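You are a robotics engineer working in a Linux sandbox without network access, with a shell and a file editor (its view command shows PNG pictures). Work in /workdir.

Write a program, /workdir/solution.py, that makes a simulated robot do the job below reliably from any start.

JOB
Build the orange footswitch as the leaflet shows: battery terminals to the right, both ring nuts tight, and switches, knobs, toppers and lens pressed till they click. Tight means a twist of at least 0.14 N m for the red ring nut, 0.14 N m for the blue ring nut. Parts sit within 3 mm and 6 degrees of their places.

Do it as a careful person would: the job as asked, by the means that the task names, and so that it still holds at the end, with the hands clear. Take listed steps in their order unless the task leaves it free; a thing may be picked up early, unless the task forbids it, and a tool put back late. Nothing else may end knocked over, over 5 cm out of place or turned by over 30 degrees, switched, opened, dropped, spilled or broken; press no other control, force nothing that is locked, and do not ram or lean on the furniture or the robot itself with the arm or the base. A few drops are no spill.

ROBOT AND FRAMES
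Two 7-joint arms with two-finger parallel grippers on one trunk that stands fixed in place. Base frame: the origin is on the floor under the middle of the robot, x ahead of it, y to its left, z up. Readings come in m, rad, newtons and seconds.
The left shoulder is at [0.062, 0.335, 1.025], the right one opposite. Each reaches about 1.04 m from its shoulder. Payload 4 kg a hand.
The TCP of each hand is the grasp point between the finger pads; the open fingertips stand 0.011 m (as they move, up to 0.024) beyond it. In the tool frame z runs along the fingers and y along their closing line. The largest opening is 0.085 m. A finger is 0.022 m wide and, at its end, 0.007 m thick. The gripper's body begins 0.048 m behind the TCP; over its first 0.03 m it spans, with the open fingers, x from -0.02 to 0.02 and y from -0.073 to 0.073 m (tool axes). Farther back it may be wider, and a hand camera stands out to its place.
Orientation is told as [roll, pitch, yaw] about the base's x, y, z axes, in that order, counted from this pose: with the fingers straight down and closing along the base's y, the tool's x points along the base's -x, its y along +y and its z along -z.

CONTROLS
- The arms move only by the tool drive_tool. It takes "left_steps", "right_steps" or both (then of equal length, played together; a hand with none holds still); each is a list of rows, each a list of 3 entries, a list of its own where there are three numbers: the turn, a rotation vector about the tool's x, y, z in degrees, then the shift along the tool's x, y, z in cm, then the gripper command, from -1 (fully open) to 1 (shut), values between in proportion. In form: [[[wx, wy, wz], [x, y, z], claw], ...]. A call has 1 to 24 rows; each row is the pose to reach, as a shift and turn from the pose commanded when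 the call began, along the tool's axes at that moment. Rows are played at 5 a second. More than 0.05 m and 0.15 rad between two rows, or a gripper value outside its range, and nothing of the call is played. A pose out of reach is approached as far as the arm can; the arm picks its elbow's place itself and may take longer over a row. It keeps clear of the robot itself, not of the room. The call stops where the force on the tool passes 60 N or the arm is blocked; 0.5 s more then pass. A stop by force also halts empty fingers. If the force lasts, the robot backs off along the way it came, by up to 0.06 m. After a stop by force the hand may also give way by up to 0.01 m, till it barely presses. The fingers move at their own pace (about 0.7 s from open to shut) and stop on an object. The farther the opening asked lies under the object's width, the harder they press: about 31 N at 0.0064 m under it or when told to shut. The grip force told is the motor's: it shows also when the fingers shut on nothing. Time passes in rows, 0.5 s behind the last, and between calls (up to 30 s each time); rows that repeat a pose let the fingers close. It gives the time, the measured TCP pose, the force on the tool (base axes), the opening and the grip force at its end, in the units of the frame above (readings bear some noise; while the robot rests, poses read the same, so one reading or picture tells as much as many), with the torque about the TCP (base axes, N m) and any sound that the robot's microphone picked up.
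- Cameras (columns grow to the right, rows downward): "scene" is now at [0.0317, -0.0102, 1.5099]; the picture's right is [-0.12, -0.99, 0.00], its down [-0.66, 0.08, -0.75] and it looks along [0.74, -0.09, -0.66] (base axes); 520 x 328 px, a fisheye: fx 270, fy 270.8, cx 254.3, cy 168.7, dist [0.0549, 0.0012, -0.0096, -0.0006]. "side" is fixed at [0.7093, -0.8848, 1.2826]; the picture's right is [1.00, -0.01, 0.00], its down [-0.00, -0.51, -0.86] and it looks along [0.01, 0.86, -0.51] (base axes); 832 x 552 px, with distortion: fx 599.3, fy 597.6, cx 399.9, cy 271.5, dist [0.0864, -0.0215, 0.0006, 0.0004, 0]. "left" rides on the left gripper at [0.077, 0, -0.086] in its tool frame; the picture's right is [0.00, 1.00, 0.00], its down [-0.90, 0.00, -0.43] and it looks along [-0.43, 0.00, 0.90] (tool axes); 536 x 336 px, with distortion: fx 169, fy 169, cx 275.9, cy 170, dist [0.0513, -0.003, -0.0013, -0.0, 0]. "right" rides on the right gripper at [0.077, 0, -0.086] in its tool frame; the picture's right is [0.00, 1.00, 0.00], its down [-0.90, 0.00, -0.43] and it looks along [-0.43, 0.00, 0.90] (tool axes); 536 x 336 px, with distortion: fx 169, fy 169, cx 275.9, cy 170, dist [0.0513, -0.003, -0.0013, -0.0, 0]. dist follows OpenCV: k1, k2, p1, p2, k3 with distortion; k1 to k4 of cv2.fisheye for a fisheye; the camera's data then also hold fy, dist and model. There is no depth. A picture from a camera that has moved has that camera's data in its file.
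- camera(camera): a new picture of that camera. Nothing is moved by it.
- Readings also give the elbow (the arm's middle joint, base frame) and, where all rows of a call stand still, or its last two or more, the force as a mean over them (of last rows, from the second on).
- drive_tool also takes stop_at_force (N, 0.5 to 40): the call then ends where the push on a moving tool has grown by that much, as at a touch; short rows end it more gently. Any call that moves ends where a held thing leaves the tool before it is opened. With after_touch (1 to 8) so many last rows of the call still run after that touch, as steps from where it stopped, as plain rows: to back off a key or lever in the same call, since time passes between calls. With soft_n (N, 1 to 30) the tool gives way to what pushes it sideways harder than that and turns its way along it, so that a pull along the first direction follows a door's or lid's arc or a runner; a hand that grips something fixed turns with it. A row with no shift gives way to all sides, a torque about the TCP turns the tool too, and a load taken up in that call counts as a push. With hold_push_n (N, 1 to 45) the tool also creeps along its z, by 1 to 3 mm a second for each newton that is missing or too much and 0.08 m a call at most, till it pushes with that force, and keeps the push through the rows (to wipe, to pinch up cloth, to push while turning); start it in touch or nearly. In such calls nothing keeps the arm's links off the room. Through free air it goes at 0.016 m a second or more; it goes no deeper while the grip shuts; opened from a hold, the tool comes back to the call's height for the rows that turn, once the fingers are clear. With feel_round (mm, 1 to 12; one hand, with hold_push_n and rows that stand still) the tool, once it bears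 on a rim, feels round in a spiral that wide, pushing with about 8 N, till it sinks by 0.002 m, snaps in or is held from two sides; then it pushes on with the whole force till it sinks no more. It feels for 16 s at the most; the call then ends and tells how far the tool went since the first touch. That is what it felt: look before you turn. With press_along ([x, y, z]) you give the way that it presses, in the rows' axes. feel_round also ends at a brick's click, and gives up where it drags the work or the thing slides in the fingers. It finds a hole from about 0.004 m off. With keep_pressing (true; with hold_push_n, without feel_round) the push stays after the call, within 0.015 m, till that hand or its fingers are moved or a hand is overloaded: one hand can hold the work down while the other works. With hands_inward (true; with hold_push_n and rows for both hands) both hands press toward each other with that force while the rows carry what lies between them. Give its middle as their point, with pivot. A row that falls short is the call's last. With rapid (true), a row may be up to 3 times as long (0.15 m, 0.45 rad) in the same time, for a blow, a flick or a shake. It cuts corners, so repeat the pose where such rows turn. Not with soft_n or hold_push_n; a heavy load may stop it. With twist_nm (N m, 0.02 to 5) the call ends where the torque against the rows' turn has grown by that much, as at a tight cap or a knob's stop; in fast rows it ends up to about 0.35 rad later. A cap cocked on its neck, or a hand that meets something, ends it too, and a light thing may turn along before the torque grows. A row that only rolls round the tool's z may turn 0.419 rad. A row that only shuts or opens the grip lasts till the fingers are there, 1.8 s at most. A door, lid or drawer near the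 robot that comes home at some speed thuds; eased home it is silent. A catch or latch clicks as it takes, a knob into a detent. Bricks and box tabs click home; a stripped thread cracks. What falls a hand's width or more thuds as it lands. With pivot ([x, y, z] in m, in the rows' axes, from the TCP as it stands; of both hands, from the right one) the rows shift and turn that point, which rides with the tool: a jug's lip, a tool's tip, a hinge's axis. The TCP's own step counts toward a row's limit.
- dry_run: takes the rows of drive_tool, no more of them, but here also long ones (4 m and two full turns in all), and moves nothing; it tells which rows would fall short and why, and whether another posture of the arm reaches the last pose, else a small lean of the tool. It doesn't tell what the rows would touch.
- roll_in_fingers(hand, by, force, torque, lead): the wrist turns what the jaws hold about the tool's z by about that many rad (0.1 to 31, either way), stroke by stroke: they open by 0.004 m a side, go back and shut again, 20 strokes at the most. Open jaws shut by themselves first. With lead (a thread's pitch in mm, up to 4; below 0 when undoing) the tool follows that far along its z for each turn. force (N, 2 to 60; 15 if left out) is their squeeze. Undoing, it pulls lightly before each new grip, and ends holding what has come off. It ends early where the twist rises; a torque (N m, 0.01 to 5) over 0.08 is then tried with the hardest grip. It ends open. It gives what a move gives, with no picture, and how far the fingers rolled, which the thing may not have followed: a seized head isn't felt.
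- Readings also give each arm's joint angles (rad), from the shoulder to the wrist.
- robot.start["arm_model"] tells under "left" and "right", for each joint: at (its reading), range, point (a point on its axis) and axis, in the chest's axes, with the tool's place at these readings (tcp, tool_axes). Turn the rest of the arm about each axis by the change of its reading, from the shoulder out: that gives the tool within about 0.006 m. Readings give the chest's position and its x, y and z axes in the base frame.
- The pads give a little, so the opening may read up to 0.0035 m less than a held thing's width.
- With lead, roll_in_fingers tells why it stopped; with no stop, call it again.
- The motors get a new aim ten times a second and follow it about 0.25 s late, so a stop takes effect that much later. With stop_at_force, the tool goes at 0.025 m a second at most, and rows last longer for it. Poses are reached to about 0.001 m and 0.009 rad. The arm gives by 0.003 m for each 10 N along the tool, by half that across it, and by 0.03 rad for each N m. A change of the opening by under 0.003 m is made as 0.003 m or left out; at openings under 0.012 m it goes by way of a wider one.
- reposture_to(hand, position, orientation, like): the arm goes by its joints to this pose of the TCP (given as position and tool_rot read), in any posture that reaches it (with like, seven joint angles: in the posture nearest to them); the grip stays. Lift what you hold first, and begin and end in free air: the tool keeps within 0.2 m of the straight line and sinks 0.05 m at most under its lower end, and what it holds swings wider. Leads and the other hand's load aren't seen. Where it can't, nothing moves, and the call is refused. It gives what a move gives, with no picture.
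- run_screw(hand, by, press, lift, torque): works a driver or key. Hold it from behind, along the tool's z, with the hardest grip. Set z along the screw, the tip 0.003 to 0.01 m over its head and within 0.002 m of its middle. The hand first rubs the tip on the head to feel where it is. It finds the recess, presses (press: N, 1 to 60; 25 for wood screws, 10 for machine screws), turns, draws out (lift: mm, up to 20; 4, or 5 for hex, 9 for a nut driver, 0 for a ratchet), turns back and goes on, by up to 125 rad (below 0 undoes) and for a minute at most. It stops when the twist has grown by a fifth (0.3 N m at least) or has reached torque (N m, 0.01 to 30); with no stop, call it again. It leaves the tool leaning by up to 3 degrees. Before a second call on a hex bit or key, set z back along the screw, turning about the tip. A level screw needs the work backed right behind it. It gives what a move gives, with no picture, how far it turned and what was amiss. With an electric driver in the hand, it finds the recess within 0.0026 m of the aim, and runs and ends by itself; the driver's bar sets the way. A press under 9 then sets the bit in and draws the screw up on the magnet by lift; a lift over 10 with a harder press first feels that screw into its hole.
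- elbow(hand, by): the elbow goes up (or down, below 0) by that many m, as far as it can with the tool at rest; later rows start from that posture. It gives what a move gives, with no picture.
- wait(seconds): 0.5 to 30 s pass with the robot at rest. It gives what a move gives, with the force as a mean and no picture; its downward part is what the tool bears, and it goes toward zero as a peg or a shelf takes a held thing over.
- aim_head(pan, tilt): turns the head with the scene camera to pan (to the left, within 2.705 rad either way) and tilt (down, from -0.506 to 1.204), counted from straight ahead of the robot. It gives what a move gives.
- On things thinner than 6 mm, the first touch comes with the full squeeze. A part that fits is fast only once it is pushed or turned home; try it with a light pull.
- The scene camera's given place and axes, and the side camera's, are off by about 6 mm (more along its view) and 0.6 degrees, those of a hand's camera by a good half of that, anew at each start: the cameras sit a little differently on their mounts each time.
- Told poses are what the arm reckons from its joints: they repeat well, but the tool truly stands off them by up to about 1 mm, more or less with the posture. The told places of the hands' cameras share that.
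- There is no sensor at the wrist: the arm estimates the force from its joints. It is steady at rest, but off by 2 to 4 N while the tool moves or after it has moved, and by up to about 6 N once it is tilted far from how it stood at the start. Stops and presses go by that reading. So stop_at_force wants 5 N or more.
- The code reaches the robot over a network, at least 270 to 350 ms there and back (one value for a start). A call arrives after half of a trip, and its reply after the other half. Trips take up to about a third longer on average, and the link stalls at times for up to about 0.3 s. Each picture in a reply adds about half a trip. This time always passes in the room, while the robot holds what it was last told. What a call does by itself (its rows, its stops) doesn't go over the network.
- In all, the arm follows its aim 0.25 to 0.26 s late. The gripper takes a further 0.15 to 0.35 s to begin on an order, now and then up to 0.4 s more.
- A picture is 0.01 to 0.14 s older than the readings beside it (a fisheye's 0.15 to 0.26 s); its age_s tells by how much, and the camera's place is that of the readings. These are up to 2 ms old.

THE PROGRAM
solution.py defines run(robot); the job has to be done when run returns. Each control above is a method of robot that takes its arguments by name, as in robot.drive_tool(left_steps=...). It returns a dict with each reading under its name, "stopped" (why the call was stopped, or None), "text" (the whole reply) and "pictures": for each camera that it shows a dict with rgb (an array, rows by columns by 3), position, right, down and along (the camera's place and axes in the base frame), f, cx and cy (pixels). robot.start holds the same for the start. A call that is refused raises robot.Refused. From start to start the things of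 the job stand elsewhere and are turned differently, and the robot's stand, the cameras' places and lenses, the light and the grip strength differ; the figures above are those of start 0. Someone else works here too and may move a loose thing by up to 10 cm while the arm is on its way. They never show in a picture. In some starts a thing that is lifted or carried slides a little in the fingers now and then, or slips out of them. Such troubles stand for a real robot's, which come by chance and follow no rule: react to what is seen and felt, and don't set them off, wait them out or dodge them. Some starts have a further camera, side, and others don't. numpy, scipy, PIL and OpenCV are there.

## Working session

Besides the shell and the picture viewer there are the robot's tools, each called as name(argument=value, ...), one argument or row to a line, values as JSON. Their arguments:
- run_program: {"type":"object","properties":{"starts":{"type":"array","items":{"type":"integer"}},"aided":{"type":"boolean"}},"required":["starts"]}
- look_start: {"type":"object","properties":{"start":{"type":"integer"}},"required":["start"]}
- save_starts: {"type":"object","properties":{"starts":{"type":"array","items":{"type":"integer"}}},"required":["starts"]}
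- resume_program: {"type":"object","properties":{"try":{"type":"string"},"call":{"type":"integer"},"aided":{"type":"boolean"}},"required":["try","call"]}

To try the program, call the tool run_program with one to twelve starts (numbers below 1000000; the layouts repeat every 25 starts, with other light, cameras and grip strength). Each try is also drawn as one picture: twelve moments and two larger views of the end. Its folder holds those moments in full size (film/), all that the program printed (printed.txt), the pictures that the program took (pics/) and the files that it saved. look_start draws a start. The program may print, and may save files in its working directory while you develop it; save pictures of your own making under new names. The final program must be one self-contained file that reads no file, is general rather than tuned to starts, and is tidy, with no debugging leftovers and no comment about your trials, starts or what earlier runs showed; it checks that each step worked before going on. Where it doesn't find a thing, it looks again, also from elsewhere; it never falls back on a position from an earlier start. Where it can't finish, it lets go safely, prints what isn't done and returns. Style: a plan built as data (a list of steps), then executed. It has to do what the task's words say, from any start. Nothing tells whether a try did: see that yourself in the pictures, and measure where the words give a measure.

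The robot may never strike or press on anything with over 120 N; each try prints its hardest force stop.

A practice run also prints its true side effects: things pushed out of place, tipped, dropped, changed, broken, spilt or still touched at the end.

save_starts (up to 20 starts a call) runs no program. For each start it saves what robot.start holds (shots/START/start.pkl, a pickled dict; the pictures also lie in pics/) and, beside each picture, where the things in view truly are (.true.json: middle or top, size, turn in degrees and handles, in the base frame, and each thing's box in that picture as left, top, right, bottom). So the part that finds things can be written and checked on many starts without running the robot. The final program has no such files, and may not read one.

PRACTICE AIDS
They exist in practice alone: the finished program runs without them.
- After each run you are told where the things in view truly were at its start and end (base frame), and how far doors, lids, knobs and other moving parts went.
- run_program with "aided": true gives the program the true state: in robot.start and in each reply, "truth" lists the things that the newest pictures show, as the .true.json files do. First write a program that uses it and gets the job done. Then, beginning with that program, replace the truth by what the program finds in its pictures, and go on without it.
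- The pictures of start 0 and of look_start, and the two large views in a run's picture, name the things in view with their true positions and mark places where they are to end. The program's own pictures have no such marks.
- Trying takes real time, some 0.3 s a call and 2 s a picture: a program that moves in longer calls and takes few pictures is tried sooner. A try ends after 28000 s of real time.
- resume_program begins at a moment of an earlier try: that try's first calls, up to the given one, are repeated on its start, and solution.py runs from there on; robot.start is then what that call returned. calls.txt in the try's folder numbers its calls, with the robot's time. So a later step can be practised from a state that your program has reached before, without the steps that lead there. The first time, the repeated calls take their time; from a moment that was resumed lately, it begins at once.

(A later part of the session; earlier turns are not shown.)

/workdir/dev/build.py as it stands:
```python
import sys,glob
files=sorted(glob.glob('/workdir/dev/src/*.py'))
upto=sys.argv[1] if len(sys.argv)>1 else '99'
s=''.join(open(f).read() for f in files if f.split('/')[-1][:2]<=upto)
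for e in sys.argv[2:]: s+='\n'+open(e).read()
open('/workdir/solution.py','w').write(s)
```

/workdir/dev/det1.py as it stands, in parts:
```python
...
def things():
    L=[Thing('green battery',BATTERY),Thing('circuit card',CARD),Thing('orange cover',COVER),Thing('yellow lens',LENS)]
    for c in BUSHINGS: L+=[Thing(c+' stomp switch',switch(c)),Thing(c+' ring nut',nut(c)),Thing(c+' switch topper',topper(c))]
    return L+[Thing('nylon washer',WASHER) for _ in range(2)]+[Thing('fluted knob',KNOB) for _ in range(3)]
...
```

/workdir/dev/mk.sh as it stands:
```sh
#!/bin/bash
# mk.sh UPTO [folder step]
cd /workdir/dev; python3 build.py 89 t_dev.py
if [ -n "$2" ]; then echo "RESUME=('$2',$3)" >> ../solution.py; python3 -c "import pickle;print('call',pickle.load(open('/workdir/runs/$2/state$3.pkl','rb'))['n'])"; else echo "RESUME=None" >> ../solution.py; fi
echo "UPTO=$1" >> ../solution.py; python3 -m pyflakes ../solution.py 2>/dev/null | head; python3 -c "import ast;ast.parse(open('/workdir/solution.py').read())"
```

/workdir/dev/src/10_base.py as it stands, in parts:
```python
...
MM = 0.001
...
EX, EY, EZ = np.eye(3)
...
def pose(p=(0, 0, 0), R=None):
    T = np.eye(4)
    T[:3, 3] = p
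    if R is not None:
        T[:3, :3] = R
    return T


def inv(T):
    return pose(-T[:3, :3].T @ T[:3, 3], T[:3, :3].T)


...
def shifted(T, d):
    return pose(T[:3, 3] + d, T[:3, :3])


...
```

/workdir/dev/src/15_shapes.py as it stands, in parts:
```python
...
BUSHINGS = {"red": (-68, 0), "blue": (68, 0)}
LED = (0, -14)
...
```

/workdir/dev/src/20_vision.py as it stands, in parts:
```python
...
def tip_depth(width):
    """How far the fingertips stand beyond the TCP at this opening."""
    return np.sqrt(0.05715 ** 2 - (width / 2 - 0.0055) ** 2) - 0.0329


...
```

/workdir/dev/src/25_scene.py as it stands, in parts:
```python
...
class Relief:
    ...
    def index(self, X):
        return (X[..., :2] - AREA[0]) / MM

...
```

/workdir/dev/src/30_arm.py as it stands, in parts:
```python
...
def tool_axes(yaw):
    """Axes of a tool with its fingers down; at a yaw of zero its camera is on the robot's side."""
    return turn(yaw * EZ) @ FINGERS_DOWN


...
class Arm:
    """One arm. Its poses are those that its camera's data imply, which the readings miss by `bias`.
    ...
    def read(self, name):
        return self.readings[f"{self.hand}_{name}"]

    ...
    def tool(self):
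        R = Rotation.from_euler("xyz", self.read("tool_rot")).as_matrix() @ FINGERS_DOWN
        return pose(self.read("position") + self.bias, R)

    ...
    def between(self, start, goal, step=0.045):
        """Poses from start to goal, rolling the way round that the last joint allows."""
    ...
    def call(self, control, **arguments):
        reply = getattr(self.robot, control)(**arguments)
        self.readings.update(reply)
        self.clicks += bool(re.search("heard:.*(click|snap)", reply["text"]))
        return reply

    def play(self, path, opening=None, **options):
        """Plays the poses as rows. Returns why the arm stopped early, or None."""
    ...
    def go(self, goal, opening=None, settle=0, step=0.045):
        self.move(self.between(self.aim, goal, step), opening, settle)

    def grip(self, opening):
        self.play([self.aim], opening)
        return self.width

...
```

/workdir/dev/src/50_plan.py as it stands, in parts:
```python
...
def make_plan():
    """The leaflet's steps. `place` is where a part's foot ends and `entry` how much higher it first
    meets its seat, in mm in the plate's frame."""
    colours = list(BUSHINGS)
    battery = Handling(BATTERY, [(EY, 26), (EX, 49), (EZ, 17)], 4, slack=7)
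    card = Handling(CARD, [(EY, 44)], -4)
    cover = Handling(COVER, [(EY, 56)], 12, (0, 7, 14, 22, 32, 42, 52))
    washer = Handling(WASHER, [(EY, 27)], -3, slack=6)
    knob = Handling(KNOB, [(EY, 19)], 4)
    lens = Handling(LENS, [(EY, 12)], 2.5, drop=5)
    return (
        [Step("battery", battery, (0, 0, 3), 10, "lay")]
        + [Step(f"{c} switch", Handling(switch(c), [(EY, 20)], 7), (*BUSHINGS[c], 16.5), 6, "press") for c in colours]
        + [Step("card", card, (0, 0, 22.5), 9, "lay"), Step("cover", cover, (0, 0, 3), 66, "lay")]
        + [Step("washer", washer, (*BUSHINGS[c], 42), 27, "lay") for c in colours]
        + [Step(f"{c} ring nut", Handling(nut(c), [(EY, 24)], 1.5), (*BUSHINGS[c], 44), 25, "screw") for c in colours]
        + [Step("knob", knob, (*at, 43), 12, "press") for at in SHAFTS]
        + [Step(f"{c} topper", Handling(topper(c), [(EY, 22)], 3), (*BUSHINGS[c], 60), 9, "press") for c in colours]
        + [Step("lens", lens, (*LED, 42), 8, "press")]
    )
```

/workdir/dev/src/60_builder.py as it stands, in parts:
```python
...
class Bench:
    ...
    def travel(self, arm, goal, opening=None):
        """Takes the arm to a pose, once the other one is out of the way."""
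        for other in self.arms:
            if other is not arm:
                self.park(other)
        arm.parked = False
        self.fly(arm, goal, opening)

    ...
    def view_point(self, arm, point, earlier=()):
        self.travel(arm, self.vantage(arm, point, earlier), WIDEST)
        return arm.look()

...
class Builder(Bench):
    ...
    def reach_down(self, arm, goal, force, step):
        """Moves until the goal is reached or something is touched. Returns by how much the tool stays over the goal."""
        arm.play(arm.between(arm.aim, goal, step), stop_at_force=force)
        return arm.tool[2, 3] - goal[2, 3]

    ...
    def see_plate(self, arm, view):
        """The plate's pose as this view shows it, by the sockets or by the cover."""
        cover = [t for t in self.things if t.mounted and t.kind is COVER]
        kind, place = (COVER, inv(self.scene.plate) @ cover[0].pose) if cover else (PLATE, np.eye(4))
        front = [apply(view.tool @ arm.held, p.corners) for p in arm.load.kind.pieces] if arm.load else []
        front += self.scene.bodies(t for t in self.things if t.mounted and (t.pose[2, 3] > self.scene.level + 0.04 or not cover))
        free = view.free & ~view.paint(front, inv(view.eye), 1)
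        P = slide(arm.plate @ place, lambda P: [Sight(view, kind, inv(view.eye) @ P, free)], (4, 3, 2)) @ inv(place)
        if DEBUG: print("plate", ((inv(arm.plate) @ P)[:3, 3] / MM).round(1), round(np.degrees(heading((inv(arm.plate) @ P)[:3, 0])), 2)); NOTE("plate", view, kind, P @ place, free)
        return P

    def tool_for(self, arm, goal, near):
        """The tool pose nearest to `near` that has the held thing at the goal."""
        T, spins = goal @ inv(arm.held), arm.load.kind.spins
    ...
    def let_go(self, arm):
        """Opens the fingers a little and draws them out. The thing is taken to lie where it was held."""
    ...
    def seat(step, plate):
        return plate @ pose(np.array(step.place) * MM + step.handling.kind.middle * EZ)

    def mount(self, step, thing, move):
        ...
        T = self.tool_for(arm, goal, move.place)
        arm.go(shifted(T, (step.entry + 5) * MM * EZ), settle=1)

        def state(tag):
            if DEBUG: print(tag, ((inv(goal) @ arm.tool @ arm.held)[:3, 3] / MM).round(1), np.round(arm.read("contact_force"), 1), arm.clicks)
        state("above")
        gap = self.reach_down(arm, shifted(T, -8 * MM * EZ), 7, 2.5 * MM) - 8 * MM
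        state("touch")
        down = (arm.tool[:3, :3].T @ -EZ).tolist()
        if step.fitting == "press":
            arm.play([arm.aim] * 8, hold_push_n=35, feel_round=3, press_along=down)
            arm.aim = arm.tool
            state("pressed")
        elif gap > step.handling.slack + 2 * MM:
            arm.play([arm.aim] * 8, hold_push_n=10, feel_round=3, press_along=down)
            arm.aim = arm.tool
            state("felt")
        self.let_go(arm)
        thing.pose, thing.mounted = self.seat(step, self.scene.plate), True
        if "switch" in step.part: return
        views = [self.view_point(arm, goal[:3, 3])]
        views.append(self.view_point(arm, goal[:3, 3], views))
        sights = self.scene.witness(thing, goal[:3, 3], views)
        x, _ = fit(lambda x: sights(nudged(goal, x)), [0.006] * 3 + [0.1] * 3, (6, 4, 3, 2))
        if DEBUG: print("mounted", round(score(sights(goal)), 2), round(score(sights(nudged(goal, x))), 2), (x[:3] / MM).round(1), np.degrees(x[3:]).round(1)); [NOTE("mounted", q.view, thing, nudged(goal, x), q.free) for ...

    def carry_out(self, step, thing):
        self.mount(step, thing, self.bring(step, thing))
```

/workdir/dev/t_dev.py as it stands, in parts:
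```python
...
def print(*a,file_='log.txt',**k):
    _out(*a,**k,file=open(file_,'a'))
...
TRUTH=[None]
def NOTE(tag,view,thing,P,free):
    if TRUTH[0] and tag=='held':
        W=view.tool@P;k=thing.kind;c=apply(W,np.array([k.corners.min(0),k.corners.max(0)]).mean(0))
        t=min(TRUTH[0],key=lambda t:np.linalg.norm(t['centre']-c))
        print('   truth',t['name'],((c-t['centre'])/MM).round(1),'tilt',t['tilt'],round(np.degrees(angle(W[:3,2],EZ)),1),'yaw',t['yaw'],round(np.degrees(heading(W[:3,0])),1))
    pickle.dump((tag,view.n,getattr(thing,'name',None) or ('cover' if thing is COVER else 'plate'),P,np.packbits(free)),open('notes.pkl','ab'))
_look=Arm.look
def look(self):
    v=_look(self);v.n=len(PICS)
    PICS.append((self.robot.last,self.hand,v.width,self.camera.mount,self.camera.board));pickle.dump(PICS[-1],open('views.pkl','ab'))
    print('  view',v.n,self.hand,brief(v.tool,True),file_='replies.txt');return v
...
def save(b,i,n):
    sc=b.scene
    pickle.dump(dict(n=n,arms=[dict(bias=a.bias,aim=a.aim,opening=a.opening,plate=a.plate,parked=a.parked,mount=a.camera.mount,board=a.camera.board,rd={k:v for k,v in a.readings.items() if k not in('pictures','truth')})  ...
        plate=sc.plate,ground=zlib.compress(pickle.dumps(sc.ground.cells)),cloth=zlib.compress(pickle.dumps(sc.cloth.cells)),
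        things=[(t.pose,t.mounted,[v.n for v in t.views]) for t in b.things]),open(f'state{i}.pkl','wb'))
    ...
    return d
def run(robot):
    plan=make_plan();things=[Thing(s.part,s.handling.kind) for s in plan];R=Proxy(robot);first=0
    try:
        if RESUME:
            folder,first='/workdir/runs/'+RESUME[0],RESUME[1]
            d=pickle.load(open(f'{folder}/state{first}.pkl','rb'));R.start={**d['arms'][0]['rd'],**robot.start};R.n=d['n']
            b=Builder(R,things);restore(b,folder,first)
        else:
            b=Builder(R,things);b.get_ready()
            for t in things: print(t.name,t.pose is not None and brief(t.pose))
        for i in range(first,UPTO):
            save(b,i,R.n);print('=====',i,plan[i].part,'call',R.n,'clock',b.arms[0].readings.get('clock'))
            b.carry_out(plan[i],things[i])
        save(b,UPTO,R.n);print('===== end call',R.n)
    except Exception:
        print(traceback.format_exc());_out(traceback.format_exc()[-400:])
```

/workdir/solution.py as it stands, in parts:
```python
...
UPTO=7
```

resume_program(
  try="013_start5",
  call=111,
  aided=true,
)

```text
start 5: the program ran to its end; ended at 533 s after 128 calls; force stops 0; side effects: fs board is still touched; picture: runs/014_start5/film.png
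truly, at the start (base frame, m): green battery middle [0.786, 0.255, 0.765], turned -90.0 degrees; nylon washer middle [0.786, -0.29, 0.766], turned -90.0 degrees; nylon washer middle [0.786, -0.37, 0.766], turned -90.0 degrees; circuit card middle [0.681, 0.11, 0.781], turned -90.0 degrees; orange cover middle [0.608, 0.106, 0.776], turned -93.0 degrees; red stomp switch middle [0.689, 0.3, 0.767], turned 90.0 degrees; red ring nut middle [0.703, -0.268, 0.761], turned 169.0 degrees; red switch topper middle [0.55, -0.24, 0.763], turned -31.0 degrees; blue stomp switch middle [0.617, 0.245, 0.767], turned 45.0 degrees; blue ring nut middle [0.712, -0.319, 0.761], turned 158.0 degrees; blue switch topper middle [0.581, -0.337, 0.763], turned 173.0 degrees; fluted knob middle [0.802, -0.422, 0.766], turned 119.0 degrees; fluted knob middle [0.741, -0.46, 0.766], turned -90.0 degrees; fluted knob middle [0.722, -0.412, 0.766], turned 19.0 degrees; yellow lens middle [0.644, -0.43, 0.763], turned 44.0 degrees; footswitch plate middle [0.696, -0.1, 0.772], turned -90.0 degrees
truly, at the end (base frame, m): green battery middle [0.695, -0.101, 0.769], turned -90.0 degrees; nylon washer middle [0.788, -0.29, 0.766], turned -96.0 degrees; nylon washer middle [0.695, -0.033, 0.801], turned -81.0 degrees; circuit card middle [0.696, -0.101, 0.797], turned -90.0 degrees; orange cover middle [0.696, -0.1, 0.78], turned -90.0 degrees; red stomp switch middle [0.695, -0.033, 0.798], turned 90.0 degrees; red ring nut middle [0.703, -0.268, 0.761], turned 169.0 degrees; red switch topper middle [0.55, -0.24, 0.763], turned -31.0 degrees; blue ring nut middle [0.712, -0.319, 0.761], turned 158.0 degrees; blue switch topper middle [0.581, -0.337, 0.763], turned 173.0 degrees; fluted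 knob middle [0.802, -0.422, 0.766], turned 119.0 degrees; fluted knob middle [0.741, -0.46, 0.766], turned -90.0 degrees; fluted knob middle [0.722, -0.412, 0.766], turned 19.0 degrees; yellow lens middle [0.644, -0.43, 0.763], turned 44.0 degrees; teal t-shirt middle [0.683, 0.442, 0.788], its own corners (two of the hem, then the upper outer ends) [[0.692, 0.348, 0.748], [0.665, 0.452, 0.747], [0.813, 0.361, 0.757], [0.624, 0.373, 0.746]], the middle of its top edge [0.716, 0.552, 0.75], 12% lying open; footswitch plate middle [0.695, -0.101, 0.772], turned -90.0 degrees
elf.mount(step, thing, self.bring(step, thing))
                            ~~~~~~~~~~^^^^^^^^^^^^^
  File "solution.py", line 1440, in bring
    if self.pick(thing, move):
       ~~~~~~~~~^^^^^^^^^^^^^
  File "solution.py", line 1364, in pick
    raise Setback(f"the fingers didn't close on the {thing.name} as they should")
<run_path>.Setback: the fingers didn't close on the washer as they should
```

```bash
cd /workdir/runs/014_start5; cat log.txt | cut -c1-200; grep -i -E "hold_push|heard" replies.txt | cut -c1-500
```

```text
===== 2 blue switch call 111 clock 238.9
examine blue switch 2 0.96 (0.6075,0.2362,0.7687) up [1. 0. 0.] yaw -141
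plan cost 1.7 19.1
move left (0.617,0.244,0.786) 219/-30/0 (0.581,-0.028,0.782) 203/60/0 False
hover 0.93 (0.6081,0.2369,0.7687) up [1. 0. 0.] yaw -138 [0.6 0.6 0. ]
in hand 0.98 0.92 [ 0.2 -0.   0.3] [ 0.  -1.7 -0. ] 21.3
   truth blue stomp switch [ 0.1 -0.5  3. ] tilt 0 1.8 yaw -157.0 -157.5
  call 129 stopped in row 10 (left hand): TOUCH; the commanded pose now lies on the row's line, as fa
examine blue switch 2 0.94 (0.5985,-0.0202,0.7687) up [-0.  0.  1.] yaw 23
plan cost 0.3 0.2
move right (0.598,-0.020,0.790) 293/0/0 (0.696,-0.169,0.806) 180/0/0 True
hover 0.78 (0.5985,-0.0221,0.7687) up [-0.  0.  1.] yaw 24 [ 0.  -1.9  0. ]
in hand 0.97 0.96 [-0.2  0.  -0.5] [ 0.   0.3 -0. ] 20.8
   truth blue stomp switch [-1.3 -2.   1.6] tilt 0 0.2 yaw 90.0 -89.7
plate [ 0.1 -0.2  0. ] -0.08
above [ 0.4 -0.8 10.4] [ 1.1 -1.  -1.9] 0
  call 151 stopped in row 8 (right hand): TOUCH; the commanded pose now lies on the row's line, as fa
touch [-0.2 -0.   1.4] [-0.3 -0.8 -0.4] 0
  call 152 stopped in row 8 (right hand): it sank and bears again, or is held from two sides; the com
pressed [ 0.6 -1.4 -0.2] [ 1.4 -1.5  1. ] 1
===== 3 card call 154 clock 342.4
examine card 2 0.66 (0.6813,0.1097,0.7673) up [-0.  0.  1.] yaw -90
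examine card 3 0.66 (0.6812,0.1097,0.7673) up [-0.  0.  1.] yaw -90
plan cost 7.0 4.2
move right (0.681,0.105,0.787) 270/14/0 (0.696,-0.106,0.801) 270/14/0 True
hover 0.4 (0.6818,0.1073,0.7673) up [-0.  0.  1.] yaw -89 [ 0.6 -2.4  0. ]
in hand 0.32 0.3 [0.2 0.2 1.4] [-0.1 -0.1  0.4] 44.0
   truth circuit card [-0.2 -1.7  0.8] tilt 0 0.1 yaw -91.0 -90.3
plate [ 0.6 -0.   0. ] -0.13
above [-0.2  0.6 13.6] [ 0.9  0.3 -0.8] 1
  call 174 stopped in row 8 (right hand): TOUCH; the commanded pose now lies on the row's line, as fa
touch [0.1 0.3 1.2] [-0.5  0.5  0.7] 1
mounted 0.64 0.65 [0.2 0.4 1.3] [-0.5 -1.1 -0.1]
===== 4 cover call 183 clock 406.8
examine cover 2 1.01 (0.6086,0.1056,0.7780) up [ 0. -0.  1.] yaw -93
plan cost 0.3 1.3
move right (0.608,0.104,0.791) 267/7/0 (0.696,-0.103,0.794) 270/7/0 True
hover 1.0 (0.6085,0.1042,0.7780) up [ 0. -0.  1.] yaw -93 [-0.  -1.4  0. ]
in hand 0.97 0.97 [0.2 0.2 0.9] [-0.1  0.3  0.2] 58.0
   truth orange cover [-0.2 -1.3  1.1] tilt 0 0.2 yaw -90.0 -90.2
plate [0. 0. 0.] 0.0
above [ 0.1  0.3 71. ] [-1.4  0.  -2.5] 1
  call 203 stopped in row 10 (right hand): TOUCH; the commanded pose now lies on the row's line, as f
touch [-0.1  0.2  0.8] [-0.1  0.5 -2.8] 1
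mounted 0.94 0.96 [-0.2  0.1  3.1] [0.  0.5 0.1]
===== 5 washer call 210 clock 473.3
examine washer 2 0.96 (0.7847,-0.3715,0.7675) up [-0.  0.  1.] yaw 1
plan cost 0.1 4.5
move right (0.784,-0.369,0.788) 106/7/0 (0.694,-0.031,0.826) 120/7/0 True
hover 0.96 (0.7847,-0.3715,0.7675) up [-0.  0.  1.] yaw 2 [-0.  0.  0.]
in hand 0.7 0.7 [ 0.2 -0.1  0.7] [ 0.  -0.1 -0. ] 25.3
   truth nylon washer [-0.5 -1.7  1.8] tilt 0 0.2 yaw -81.0 14.8
plate [ 1.7 -0.5  0. ] 0.02
above [-0.6  0.5 32.1] [-0.1 -0.2  1. ] 1
  call 224 stopped in row 17 (right hand): TOUCH; the commanded pose now lies on the row's line, as f
touch [-0.5  0.2  2.6] [-1.5  1.1  0.3] 1
mounted 0.82 0.88 [-0.2  0.3  2. ] [ 1.3 -4.1  0.8]
===== 6 washer call 230 clock 514.1
examine washer 2 0.97 (0.7850,-0.2922,0.7675) up [-0.  0.  1.] yaw -4
plan cost 0.1 4.5
move right (0.784,-0.290,0.788) 281/-7/0 (0.694,-0.167,0.826) 300/-7/0 True
hover 0.95 (0.7850,-0.2922,0.7675) up [-0.  0.  1.] yaw -5 [ 0. -0.  0.]
  call 239 stopped in row 1 (right hand): the held thing left the tool; the commanded pose is now the
Traceback (most recent call last):
  File "solution.py", line 1560, in run
    b.carry_out(plan[i],things[i])
    ~~~~~~~~~~~^^^^^^^^^^^^^^^^^^^
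  File "solution.py", line 1482, in carry_out
    self.mount(step, thing, self.bring(step, thing))
                            ~~~~~~~~~~^^^^^^^^^^^^^
  File "solution.py", line 1440, in bring
    if self.pick(thing, move):
       ~~~~~~~~~^^^^^^^^^^^^^
  File "solution.py", line 1364, in pick
    raise Setback(f"the fingers didn't close on the {thing.name} as they should")
<run_path>.Setback: the fingers didn't close on the washer as they should

152  right_steps=8 hold_push_n=35 feel_round=3 press_along=[0.009, 0.0, 1.0] |t 338.9 [0.6935, -0.1701, 0.8048] [-0.005, 0.016, -3.138] [1.4, -1.5, 1.0] [0.18, 0.33, -0.02] 0.0208 27.0 the right tool went since the first touch: [-0.0019, -0.0009, -0.0014] heard: snap stopped in row 8 (right hand): it sank and bears again, or is held from two sides; the commanded pose is now the measured one
```

```bash
cd /workdir/runs/014_start5; grep -E "^(21[5-9]|22[0-6]|23[5-9]) |view" replies.txt | tail -24 | cut -c1-230; cd ../../dev; python3 nv.py 14 all washer card plate cover
```

```text
  view 34 right (0.696,-0.097,0.809) 90/0/0
  view 35 right (0.782,-0.369,0.795) 135/0/0
  view 36 right (0.779,-0.343,0.808) 76/-5/-19
215  right_steps=8 |t 486.1 [0.7841, -0.3687, 0.8126] [-0.002, 0.122, 1.859] [-1.0, 1.7, -1.6] [-0.34, 0.04, 0.01] 0.0455 0.0
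  view 37 right (0.784,-0.369,0.813) 106/7/0
217  right_steps=3 |t 488.1 [0.7838, -0.3689, 0.7997] [-0.002, 0.122, 1.859] [1.1, -0.2, 0.3] [-0.06, 0.19, -0.02] 0.0385 0.1
218  right_steps=3 stop_at_force=10 |t 489.7 [0.7846, -0.3691, 0.7879] [-0.002, 0.122, 1.859] [0.2, -0.8, 1.6] [0.05, 0.13, -0.01] 0.0385 0.1
219  right_steps=1 |t 491.2 [0.7846, -0.3689, 0.7897] [-0.003, 0.122, 1.859] [-1.6, 0.0, 2.5] [-0.02, 0.01, 0.03] 0.0253 26.6
220  right_steps=2 |t 492.5 [0.7844, -0.369, 0.808] [-0.003, 0.122, 1.857] [-0.6, -1.2, -0.5] [0.08, -0.03, 0.06] 0.0253 27.0
221  right_steps=19 |t 497.2 [0.6943, -0.0315, 0.8947] [0.0, 0.121, 2.096] [-0.9, -0.8, 0.5] [-0.01, -0.06, -0.02] 0.0253 26.8
  view 38 right (0.694,-0.032,0.895) 120/7/0
223  right_steps=2 |t 499.3 [0.6939, -0.0327, 0.8545] [0.0, 0.121, 2.096] [-0.1, -0.2, 1.0] [0.06, 0.08, 0.04] 0.0253 26.7
224  right_steps=17 stop_at_force=7 |t 503.5 [0.6936, -0.0328, 0.825] [0.0, 0.121, 2.096] [-1.5, 1.1, 0.3] [-0.18, -0.07, 0.11] 0.0253 27.0 stopped in row 17 (right hand): the force on the tool changed by as much as was asked; the
225  right_steps=1 |t 505.0 [0.6936, -0.0328, 0.8248] [0.0, 0.121, 2.096] [-1.2, 1.4, -0.7] [-0.21, -0.04, 0.09] 0.0393 0.0
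226  right_steps=1 |t 506.1 [0.6938, -0.0342, 0.8356] [0.0, 0.121, 2.096] [-0.6, 2.1, 0.0] [-0.36, 0.02, 0.05] 0.0393 0.0
  view 39 right (0.692,-0.032,0.829) 120/0/0
  view 40 right (0.692,-0.040,0.829) 240/0/0
  view 41 right (0.782,-0.294,0.794) 210/0/0
  view 42 right (0.779,-0.320,0.807) 284/-5/19
235  right_steps=9 |t 526.8 [0.7846, -0.2888, 0.8131] [0.0, -0.124, -1.375] [0.7, -0.2, 0.5] [0.16, 0.17, -0.11] 0.0447 0.0
  view 43 right (0.784,-0.289,0.814) 281/-7/0
237  right_steps=3 |t 528.9 [0.7847, -0.2886, 0.7996] [0.0, -0.124, -1.375] [0.2, 0.3, 1.8] [-0.04, 0.19, 0.02] 0.0387 0.1
238  right_steps=3 stop_at_force=10 |t 530.3 [0.7852, -0.2894, 0.7877] [0.0, -0.124, -1.375] [0.3, 0.0, -0.4] [-0.18, 0.11, 0.01] 0.0387 0.1
239  right_steps=1 |t 532.4 [0.7863, -0.2886, 0.7938] [0.005, -0.124, -1.384] [-1.4, 0.3, 0.7] [-0.08, -0.18, 0.04] 0.0 21.9 stopped in row 1 (right hand): the held thing left the tool; the commanded pose is now the measured one
```

View /workdir/dev/a.png

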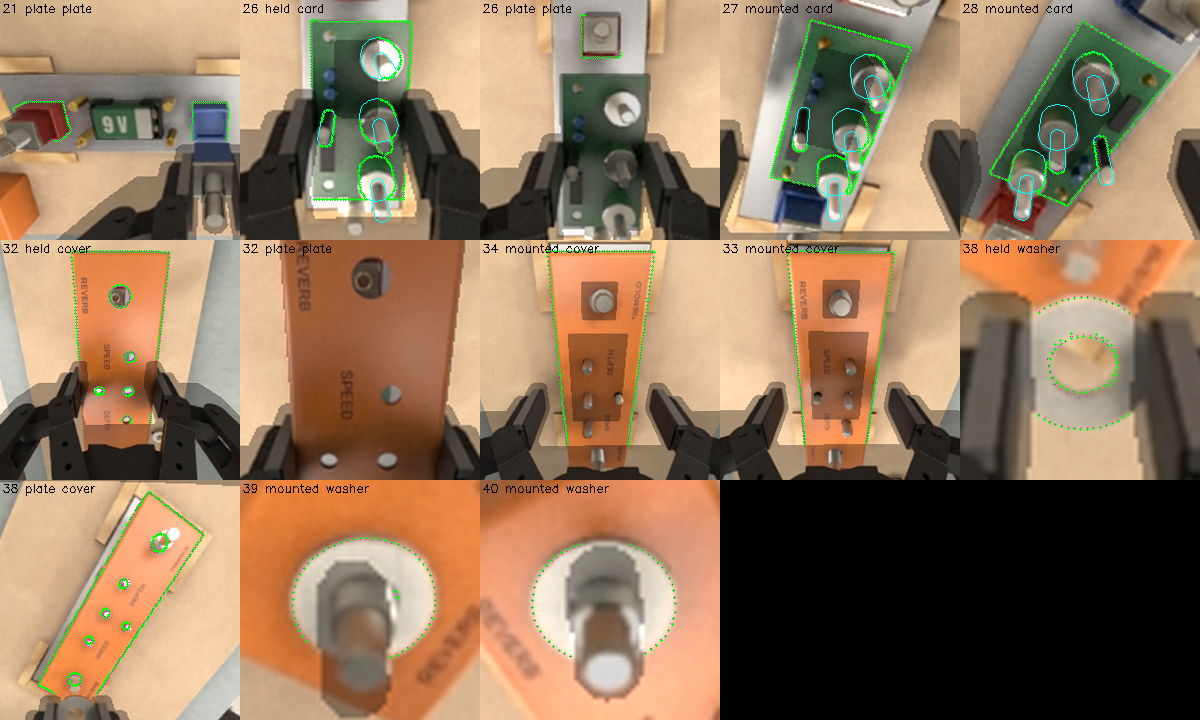

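```bash
cd /workdir/dev; python3 - <<'E'
p='src/50_plan.py';s=open(p).read()
s=s.replace("[(EY, 27)], -3, slack=6)","[(EY, 27)], -6.5, (0, 7, 14), slack=9)")
s=s.replace("(0, 0, 3), 10","(0, 0, 3.5), 10").replace("(0, 0, 22.5), 9","(0, 0, 24), 8").replace("(0, 0, 3), 66","(0, 0, 3.5), 64").replace("(*BUSHINGS[c], 42), 27","(*BUSHINGS[c], 43), 24").replace("(*BUSHINGS[c], 44), 25","(*BUSHINGS[c], 45), 22").replace("(*at, 43), 12","(*at, 44), 13").replace("(*BUSHINGS[c], 60), 9","(*BUSHINGS[c], 58), 9").replace("(*LED, 42), 8","(*LED, 43), 9")
s=s.replace("[(EY, 44)], -4)","[(EY, 44)], -5)")
open(p,'w').write(s)
p='src/60_builder.py';s=open(p).read()
old=s[s.index("        down = (arm.tool[:3, :3].T @ -EZ).tolist()"):s.index("        thing.pose, thing.mounted = self.seat")]
s=s.replace(old,'''        down = (arm.tool[:3, :3].T @ -EZ).tolist()
        if step.fitting == "press":
            clicks = arm.clicks
            arm.play([arm.aim] * 12, hold_push_n=35, press_along=down)
            arm.aim = arm.tool
            state("pressed")
            if arm.clicks == clicks:
                arm.play([arm.aim] * 8, hold_push_n=35, feel_round=3, press_along=down)
                arm.aim = arm.tool
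                state("felt")
        elif gap > step.handling.slack + 2 * MM + 8 * MM * (step.fitting == "screw"):
            arm.play([arm.aim] * 8, hold_push_n=10, feel_round=3, press_along=down)
            arm.aim = arm.tool
            state("felt")
        self.let_go(arm)
        if step.fitting == "screw":
            self.screw(step, thing, arm)
''')
s=s.replace('''    def carry_out(''','''    def screw(self, step, thing, arm):
        goal = self.seat(step, arm.plate)
        T = pose(goal[:3, 3] + (tip_depth(0.024) - thing.kind.middle + 1.5 * MM) * EZ, tool_axes(np.pi + 0.3))
        self.travel(arm, shifted(T, 0.03 * EZ), 0.034)
        view = arm.look()
        goal = self.seat(step, self.see_plate(arm, view))
        NOTE("loose", view, thing, thing.pose, view.free); TRUE(thing)
        T = pose(goal[:3, 3] + (tip_depth(0.024) - thing.kind.middle + 1.5 * MM) * EZ, T[:3, :3])
        lead = 1.0 if "red" in thing.name else 0.2
        T = shifted(T, 6 * lead * MM * EZ)
        self.reach_down(arm, T, 10, 5 * MM)
        for by in (12.6, 12.6, 12.6, 31, 31):
            reply = arm.call("roll_in_fingers", hand=arm.hand, by=by, force=15, torque=0.25, lead=lead)
            arm.aim, arm.opening = arm.tool, arm.width
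            print("rolled", {k: v for k, v in reply.items() if not k.startswith(("left_", "right_", "chest", "head", "text", "pictures", "truth"))}, (arm.tool[:3, 3] - T[:3, 3]) / MM)
            NOTE("loose", arm.look(), thing, goal, view.free); TRUE(thing)
            if reply["stopped"] or "tight" in reply["text"]:
                break
        arm.go(shifted(arm.aim, 0.03 * EZ), step=0.012)

    def carry_out(''')
s=s.replace('''        if "switch" in step.part: return
        views = [self.view_point(arm, goal[:3, 3])]
        views.append(self.view_point(arm, goal[:3, 3], views))
''','''        if "switch" in step.part: return
        views = [self.view_point(arm, goal[:3, 3])]
        TRUE(thing)
''')
s=s.replace('''NOTE("plate", view, kind, P @ place, free)
''','''NOTE("plate", view, kind, P @ place, free)
        shift = P @ inv(arm.plate)
        for other in self.arms:
            other.plate = shift @ other.plate
''')
open(p,'w').write(s)
p='t_dev.py';s=open(p).read()
s=s.replace('''_look=Arm.look''','''def TRUE(thing):
    if TRUTH[0] and thing.pose is not None:
        t=min([t for t in TRUTH[0] if t['name'].split()[-1]==thing.name.split()[-1]] or TRUTH[0],key=lambda t:np.linalg.norm(t['centre']-thing.pose[:3,3]))
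        print('   TRUE',{k:v for k,v in t.items() if k not in('box','size')})
_look=Arm.look''')
s=s.replace("        save(b,UPTO,R.n)","        save(b,UPTO,R.n);extra(b)")
s=s.replace("def run(robot):",'''def extra(b):
    for arm,y in((b.arms[1],-0.25),(b.arms[0],0.05)):
        for x,w in((0.6,0.02),(0.74,0.04)):
            T=pose([x,y,b.scene.level+tip_depth(w)+0.012],tool_axes(np.pi));b.travel(arm,T,w)
            arm.play(arm.between(arm.aim,shifted(T,-0.022*EZ),MM),stop_at_force=6)
            print('probe',arm.hand,x,w,'tip',round(arm.tool[2,3]-tip_depth(w),4),'level',round(arm.plate[2,3],4),arm.read('contact_force'),arm.bias)
            arm.go(T)
def run(robot):''')
s=s.replace("            b.carry_out(plan[i],things[i])","""            for k in range(3):
                try: b.carry_out(plan[i],things[i]);break
                except Setback as e:
                    print('SETBACK',e)
                    for a in b.arms:
                        if not a.parked: a.load=None;a.grip(0.04);a.go(shifted(a.aim,0.04*EZ))""")
open(p,'w').write(s)
E
./mk.sh 15 014_start5 6
```

```text
call 230
```

resume_program(
  try="014_start5",
  call=230,
  aided=true,
)

```text
start 5: the program ran to its end; ended at 1251 s after 224 calls; force stops 0; side effects: none; picture: runs/015_start5/film.png
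truly, at the start (base frame, m): green battery middle [0.786, 0.255, 0.765], turned -90.0 degrees; nylon washer middle [0.786, -0.29, 0.766], turned -90.0 degrees; nylon washer middle [0.786, -0.37, 0.766], turned -90.0 degrees; circuit card middle [0.681, 0.11, 0.781], turned -90.0 degrees; orange cover middle [0.608, 0.106, 0.776], turned -93.0 degrees; red stomp switch middle [0.689, 0.3, 0.767], turned 90.0 degrees; red ring nut middle [0.703, -0.268, 0.761], turned 169.0 degrees; red switch topper middle [0.55, -0.24, 0.763], turned -31.0 degrees; blue stomp switch middle [0.617, 0.245, 0.767], turned 45.0 degrees; blue ring nut middle [0.712, -0.319, 0.761], turned 158.0 degrees; blue switch topper middle [0.581, -0.337, 0.763], turned 173.0 degrees; fluted knob middle [0.802, -0.422, 0.766], turned 119.0 degrees; fluted knob middle [0.741, -0.46, 0.766], turned -90.0 degrees; fluted knob middle [0.722, -0.412, 0.766], turned 19.0 degrees; yellow lens middle [0.644, -0.43, 0.763], turned 44.0 degrees; footswitch plate middle [0.696, -0.1, 0.772], turned -90.0 degrees
truly, at the end (base frame, m): green battery middle [0.697, -0.1, 0.769], turned -90.0 degrees; nylon washer middle [0.697, -0.169, 0.801], turned 142.0 degrees; nylon washer middle [0.697, -0.033, 0.801], turned -81.0 degrees; circuit card middle [0.697, -0.101, 0.797], turned -90.0 degrees; orange cover middle [0.697, -0.101, 0.78], turned -90.0 degrees; red stomp switch middle [0.697, -0.032, 0.798], turned 90.0 degrees; red ring nut middle [0.697, -0.032, 0.807], turned -173.0 degrees; red switch topper middle [0.697, -0.032, 0.821], turned -14.0 degrees; blue ring nut middle [0.697, -0.168, 0.809], turned -141.0 degrees; blue switch topper middle [0.697, -0.168, 0.822], turned -168.0 degrees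; fluted knob middle [0.705, -0.101, 0.81], turned 145.0 degrees; fluted knob middle [0.706, -0.073, 0.81], turned -58.0 degrees; fluted knob middle [0.705, -0.129, 0.81], turned 81.0 degrees; yellow lens middle [0.682, -0.101, 0.807], turned 91.0 degrees; footswitch plate middle [0.697, -0.1, 0.772], turned -90.0 degrees; footswitch board middle [0.686, -0.1, 0.757], turned -90.0 degrees
```

```bash
cd /workdir/runs/015_start5; grep -v -E "^(plan cost|examine|move|   truth)|TOUCH" log.txt | cut -c1-260; grep -i -E "roll_in|heard" replies.txt | sed -E 's/\|t [0-9.]+ \[[^]]*\] \[[^]]*\]//' | cut -c1-420
```

```text
===== 6 washer call 230 clock 514.5
hover 0.95 (0.7850,-0.2923,0.7675) up [-0.  0.  1.] yaw 0 [-0.  0.  0.]
SETBACK the fingers didn't close on the washer as they should
hover 0.94 (0.7848,-0.2921,0.7675) up [-0.  0.  1.] yaw 5 [-0. -0.  0.]
in hand 0.54 0.54 [ 0.2 -0.1  0.4] [-0.  -0.5 -0. ] 25.5
plate [ 0.2 -0.7  0. ] -0.01
above [-0.1 -0.3 28.7] [-0.3 -0.1 -0.3] 0
touch [0.3 0.5 5.7] [ 0.3 -0.9  1. ] 0
   TRUE {'name': 'nylon washer', 'centre': [0.695, -0.169, 0.801], 'yaw': -98.0, 'tilt': 0, 'foot_top_z': [0.8, 0.802]}
mounted 0.76 0.82 [-0.4  0.7 -0.4] [-2.4 -2.  -0.1]
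===== 7 red ring nut call 259 clock 567.3
hover 0.87 (0.7023,-0.2697,0.7625) up [-0.  0.  1.] yaw -3 [0. 0. 0.]
in hand 0.93 0.96 [-0.   0.  -0.6] [-0.  -1.1 -0. ] 23.5
plate [1.3 0.4 0. ] -0.36
above [-0.2 -0.2 26.7] [-0.4  2.5 -1. ] 0
touch [-0.7  0.1  7.6] [0.3 1.3 0.2] 0
plate [-0.9  0.6  0. ] 0.07
   TRUE {'name': 'red ring nut', 'centre': [0.695, -0.033, 0.813], 'yaw': -174.0, 'tilt': 0, 'foot_top_z': [0.809, 0.817]}
rolled {'stopped': None, 'clock': 662.0, 'fingers rolled': 12.601, 'strokes': 6} [-0.8376 -0.2694 -2.0506]
   TRUE {'name': 'red ring nut', 'centre': [0.695, -0.033, 0.811], 'yaw': -176.0, 'tilt': 0, 'foot_top_z': [0.807, 0.815]}
rolled {'stopped': None, 'clock': 721.6, 'fingers rolled': 12.601, 'strokes': 6} [-0.4721 -0.6788 -4.1847]
   TRUE {'name': 'red ring nut', 'centre': [0.695, -0.033, 0.809], 'yaw': 177.0, 'tilt': 0, 'foot_top_z': [0.805, 0.813]}
  call 283 the twist at the wrist rose to the torque asked for
rolled {'stopped': 'the twist at the wrist rose to the torque asked for', 'clock': 788.0, 'fingers rolled': 12.095, 'strokes': 7} [-0.4938 -0.4106 -6.5898]
   TRUE {'name': 'red ring nut', 'centre': [0.696, -0.033, 0.807], 'yaw': -173.0, 'tilt': 0, 'foot_top_z': [0.803, 0.811]}
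   TRUE {'name': 'red ring nut', 'centre': [0.696, -0.033, 0.807], 'yaw': -173.0, 'tilt': 0, 'foot_top_z': [0.803, 0.811]}
mounted 0.68 0.8 [1.7 3.6 5.8] [ 0.4 -0.2 -0.7]
===== 8 blue ring nut call 287 clock 793.9
hover 0.9 (0.7109,-0.3207,0.7625) up [-0.  0.  1.] yaw 2 [0. 0. 0.]
in hand 0.86 0.86 [-0.   0.   0.7] [-0.  -0.8  0. ] 23.5
plate [-0.9 -0.8  0. ] -0.06
above [ 0.1  0.1 26.5] [ 0.2  0.8 -1.8] 0
touch [0.8 0.2 6.7] [-0.8  0.1 -1.3] 0
plate [0.1 0.7 0. ] 0.42
   TRUE {'name': 'blue ring nut', 'centre': [0.695, -0.169, 0.813], 'yaw': 170.0, 'tilt': 0, 'foot_top_z': [0.809, 0.817]}
rolled {'stopped': None, 'clock': 888.5, 'fingers rolled': 12.601, 'strokes': 6} [-0.7971 -0.9401 -1.8384]
   TRUE {'name': 'blue ring nut', 'centre': [0.695, -0.169, 0.811], 'yaw': 172.0, 'tilt': 0, 'foot_top_z': [0.807, 0.815]}
  call 309 it has come off its thread and is still held
rolled {'stopped': 'it has come off its thread and is still held', 'clock': 947.5, 'fingers rolled': 10.961, 'strokes': 6} [-1.4117 -0.3193 -3.4386]
   TRUE {'name': 'blue ring nut', 'centre': [0.695, -0.169, 0.809], 'yaw': -140.0, 'tilt': 0, 'foot_top_z': [0.805, 0.813]}
   TRUE {'name': 'blue ring nut', 'centre': [0.696, -0.169, 0.809], 'yaw': -141.0, 'tilt': 0, 'foot_top_z': [0.805, 0.813]}
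mounted 0.84 0.91 [ 1.  -0.5  2.6] [ 0.7 -0.7  0. ]
===== 9 knob call 313 clock 953.8
hover 0.93 (0.7400,-0.4616,0.7675) up [-0.  0.  1.] yaw -4 [-0. -0.  0.]
in hand 0.91 0.92 [-0.2 -0.   0.3] [-0.  -0.3  0. ] 18.5
plate [1.2 0.3 0. ] -1.18
above [ 0.5 -0.1 16.9] [-0.7  1.3  0. ] 0
touch [-0.2  0.   1. ] [-1.2  1.   1.9] 0
pressed [-1.5  0.4 -6.2] [-13.9  -2.8  35.2] 1
   TRUE {'name': 'fluted knob', 'centre': [0.705, -0.073, 0.81], 'yaw': -58.0, 'tilt': 0, 'foot_top_z': [0.801, 0.819]}
mounted 0.8 0.83 [ 0.2 -0.3 -0.9] [-1.6 -0.4  0.1]
===== 10 knob call 333 clock 994.6
hover 0.92 (0.7398,-0.4567,0.7675) up [-0.  0.  1.] yaw -3 [ 0. -0.  0.]
in hand 0.68 0.68 [-0.3 -0.   0.3] [ 0.  -1.1  0. ] 18.7
plate [-1.1  1.   0. ] 0.76
above [ 0.1  0.3 18.6] [ 1.2 -0.5 -0.8] 1
touch [ 0.2 -0.2  1. ] [ 1.9  0.  -0.1] 1
pressed [-0.2  0.2 -6.2] [-14.   -3.8  34.6] 2
   TRUE {'name': 'fluted knob', 'centre': [0.704, -0.101, 0.81], 'yaw': 145.0, 'tilt': 0, 'foot_top_z': [0.801, 0.819]}
mounted 0.7 0.8 [-0.8 -1.4 -0.8] [ 0.2 -1.  -0.8]
===== 11 knob call 363 clock 1056.2
hover 0.91 (0.7209,-0.4135,0.7675) up [-0.  0.  1.] yaw -4 [ 0. -0.  0.]
in hand 0.91 0.91 [-0.   0.1  0.2] [-0.  -0.6  0. ] 18.7
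plate [-1.4 -2.1  0. ] 0.22
above [ 0.2 -0.1 17.8] [-1.   0.5  0.5] 2
touch [-0.   0.7 12.4] [-0.5  0.7  0.5] 2
pressed [ 0.2  2.  -5.4] [-11.   -3.7  34.7] 3
   TRUE {'name': 'fluted knob', 'centre': [0.705, -0.128, 0.81], 'yaw': 82.0, 'tilt': 0, 'foot_top_z': [0.801, 0.819]}
mounted 0.52 0.76 [ 1.7 -0.5  0.4] [-0.8 -0.1 -0.7]
===== 12 red topper call 382 clock 1093.1
hover 0.94 (0.5495,-0.2412,0.7645) up [-0. -0.  1.] yaw 23 [0. 0. 0.]
in hand 0.96 0.97 [ 0.5 -0.  -0.9] [-0.  -0.4  0. ] 22.0
plate [4.  1.2 0. ] -0.47
above [-0.4  0.  13.7] [ 0.1  0.5 -0.9] 3
touch [-1.3  0.6  2.6] [1.8 2.  0.2] 3
pressed [-1.7  2.3 -8.6] [-7.9 -2.9 35. ] 4
   TRUE {'name': 'red switch topper', 'centre': [0.697, -0.032, 0.821], 'yaw': -14.0, 'tilt': 0, 'foot_top_z': [0.815, 0.827]}
mounted 0.65 0.89 [2.1 1.9 2.6] [ 1.  -1.2  0.3]
===== 13 blue topper call 403 clock 1132.2
hover 0.96 (0.5803,-0.3382,0.7645) up [-0.  0.  1.] yaw 3 [0. 0. 0.]
in hand 0.96 0.95 [ 0.6  0.  -0.5] [-0.  -0.3  0. ] 21.5
plate [-2.7 -0.2  0. ] 0.68
above [-0.1 -0.  13.6] [-1.9 -0.2 -1.8] 4
touch [-0.4  0.4  2.2] [-0.3  0.8 -0.1] 4
pressed [-1.2  2.2 -5.9] [-10.7  -2.3  34.5] 5
   TRUE {'name': 'blue switch topper', 'centre': [0.697, -0.168, 0.822], 'yaw': -168.0, 'tilt': 0, 'foot_top_z': [0.816, 0.828]}
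mounted 0.82 0.92 [ 0.3 -0.9  0.5] [-0.9 -0.3 -0.2]
===== 14 lens call 422 clock 1168.9
hover 0.83 (0.6430,-0.4315,0.7648) up [-0.  0.  1.] yaw 4 [0. 0. 0.]
in hand 0.84 0.83 [0.1 0.  0.5] [-0.  -0.1  0. ] 12.7
plate [2.  0.1 0. ] -0.11
above [-0.2 -0.7 14.1] [-0.6  1.1 -2.1] 5
touch [-0.7  0.4  1. ] [-0.3  1.  -0.8] 5
pressed [-0.9  2.  -3.8] [-12.3  -2.7  34.9] 6
   TRUE {'name': 'yellow lens', 'centre': [0.682, -0.101, 0.807], 'yaw': 91.0, 'tilt': 0, 'foot_top_z': [0.8, 0.813]}
mounted 0.73 0.8 [ 0.3  0.5 -0.8] [-0.5  1.   0.2]
probe right 0.6 0.02 tip 0.7573 level 0.7585 [-1.0, 0.2, 0.2] [-0.0005 -0.0006  0.0004]
probe right 0.74 0.04 tip 0.7574 level 0.7585 [-0.6, -1.0, 2.8] [-0.0005 -0.0006  0.0004]
probe left 0.6 0.02 tip 0.7574 level 0.7585 [-2.0, 1.0, 0.6] [0.0001 0.0001 0.0002]
probe left 0.74 0.04 tip 0.7575 level 0.7585 [-1.4, 1.3, 0.9] [0.0001 0.0001 0.0002]
===== end call 454
279 roll_in_fingers hand=right by=12.6 force=15 torque=0.25 lead=1.0  [0.7, -0.4, -1.8] [-0.09, 0.22, -0.11] 0.0355 0.0 fingers rolled: 12.601 strokes: 6
281 roll_in_fingers hand=right by=12.6 force=15 torque=0.25 lead=1.0  [-0.3, 1.2, -0.2] [-0.23, 0.04, 0.2] 0.036 0.1 fingers rolled: 12.601 strokes: 6
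283 roll_in_fingers hand=right by=12.6 force=15 torque=0.25 lead=1.0  [1.8, -0.5, -0.2] [0.03, 0.33, -0.1] 0.0345 0.0 fingers rolled: 12.095 strokes: 7 stopped: the twist at the wrist rose to the torque asked for
307 roll_in_fingers hand=right by=12.6 force=15 torque=0.25 lead=0.2  [-1.0, 1.4, -0.4] [-0.28, -0.01, 0.03] 0.0345 0.1 fingers rolled: 12.601 strokes: 6
309 roll_in_fingers hand=right by=12.6 force=15 torque=0.25 lead=0.2  [-0.1, 0.0, -1.3] [-0.15, 0.12, 0.07] 0.022 26.8 fingers rolled: 10.961 strokes: 6 stopped: it has come off its thread and is still held
329  right_steps=12 hold_push_n=35 press_along=[-0.005, 0.002, 1.0]  [-13.9, -2.8, 35.2] [-0.47, 0.23, 0.04] 0.0185 27.1 heard: snap
359  right_steps=12 hold_push_n=35 press_along=[-0.141, 0.0, 0.99]  [-14.0, -3.8, 34.6] [-0.44, 0.66, 0.12] 0.0187 26.5 heard: snap
378  right_steps=12 hold_push_n=35 press_along=[-0.01, -0.003, 1.0]  [-11.0, -3.7, 34.7] [-0.27, 0.42, -0.03] 0.0187 26.3 heard: snap
399  right_steps=12 hold_push_n=35 press_along=[-0.009, 0.007, 1.0]  [-7.9, -2.9, 35.0] [-0.23, 0.56, 0.04] 0.022 26.4 heard: snap
418  right_steps=12 hold_push_n=35 press_along=[-0.003, -0.004, 1.0]  [-10.7, -2.3, 34.5] [0.12, 0.23, -0.09] 0.0215 27.1 heard: snap
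419  right_steps=1  [-1.0, 0.0, -0.7] [-0.02, 0.03, 0.0] 0.0335 0.0 heard: pop
437  right_steps=12 hold_push_n=35 press_along=[-0.004, 0.0, 1.0]  [-12.3, -2.7, 34.9] [-0.37, 0.3, 0.04] 0.0127 26.8 heard: snap
```

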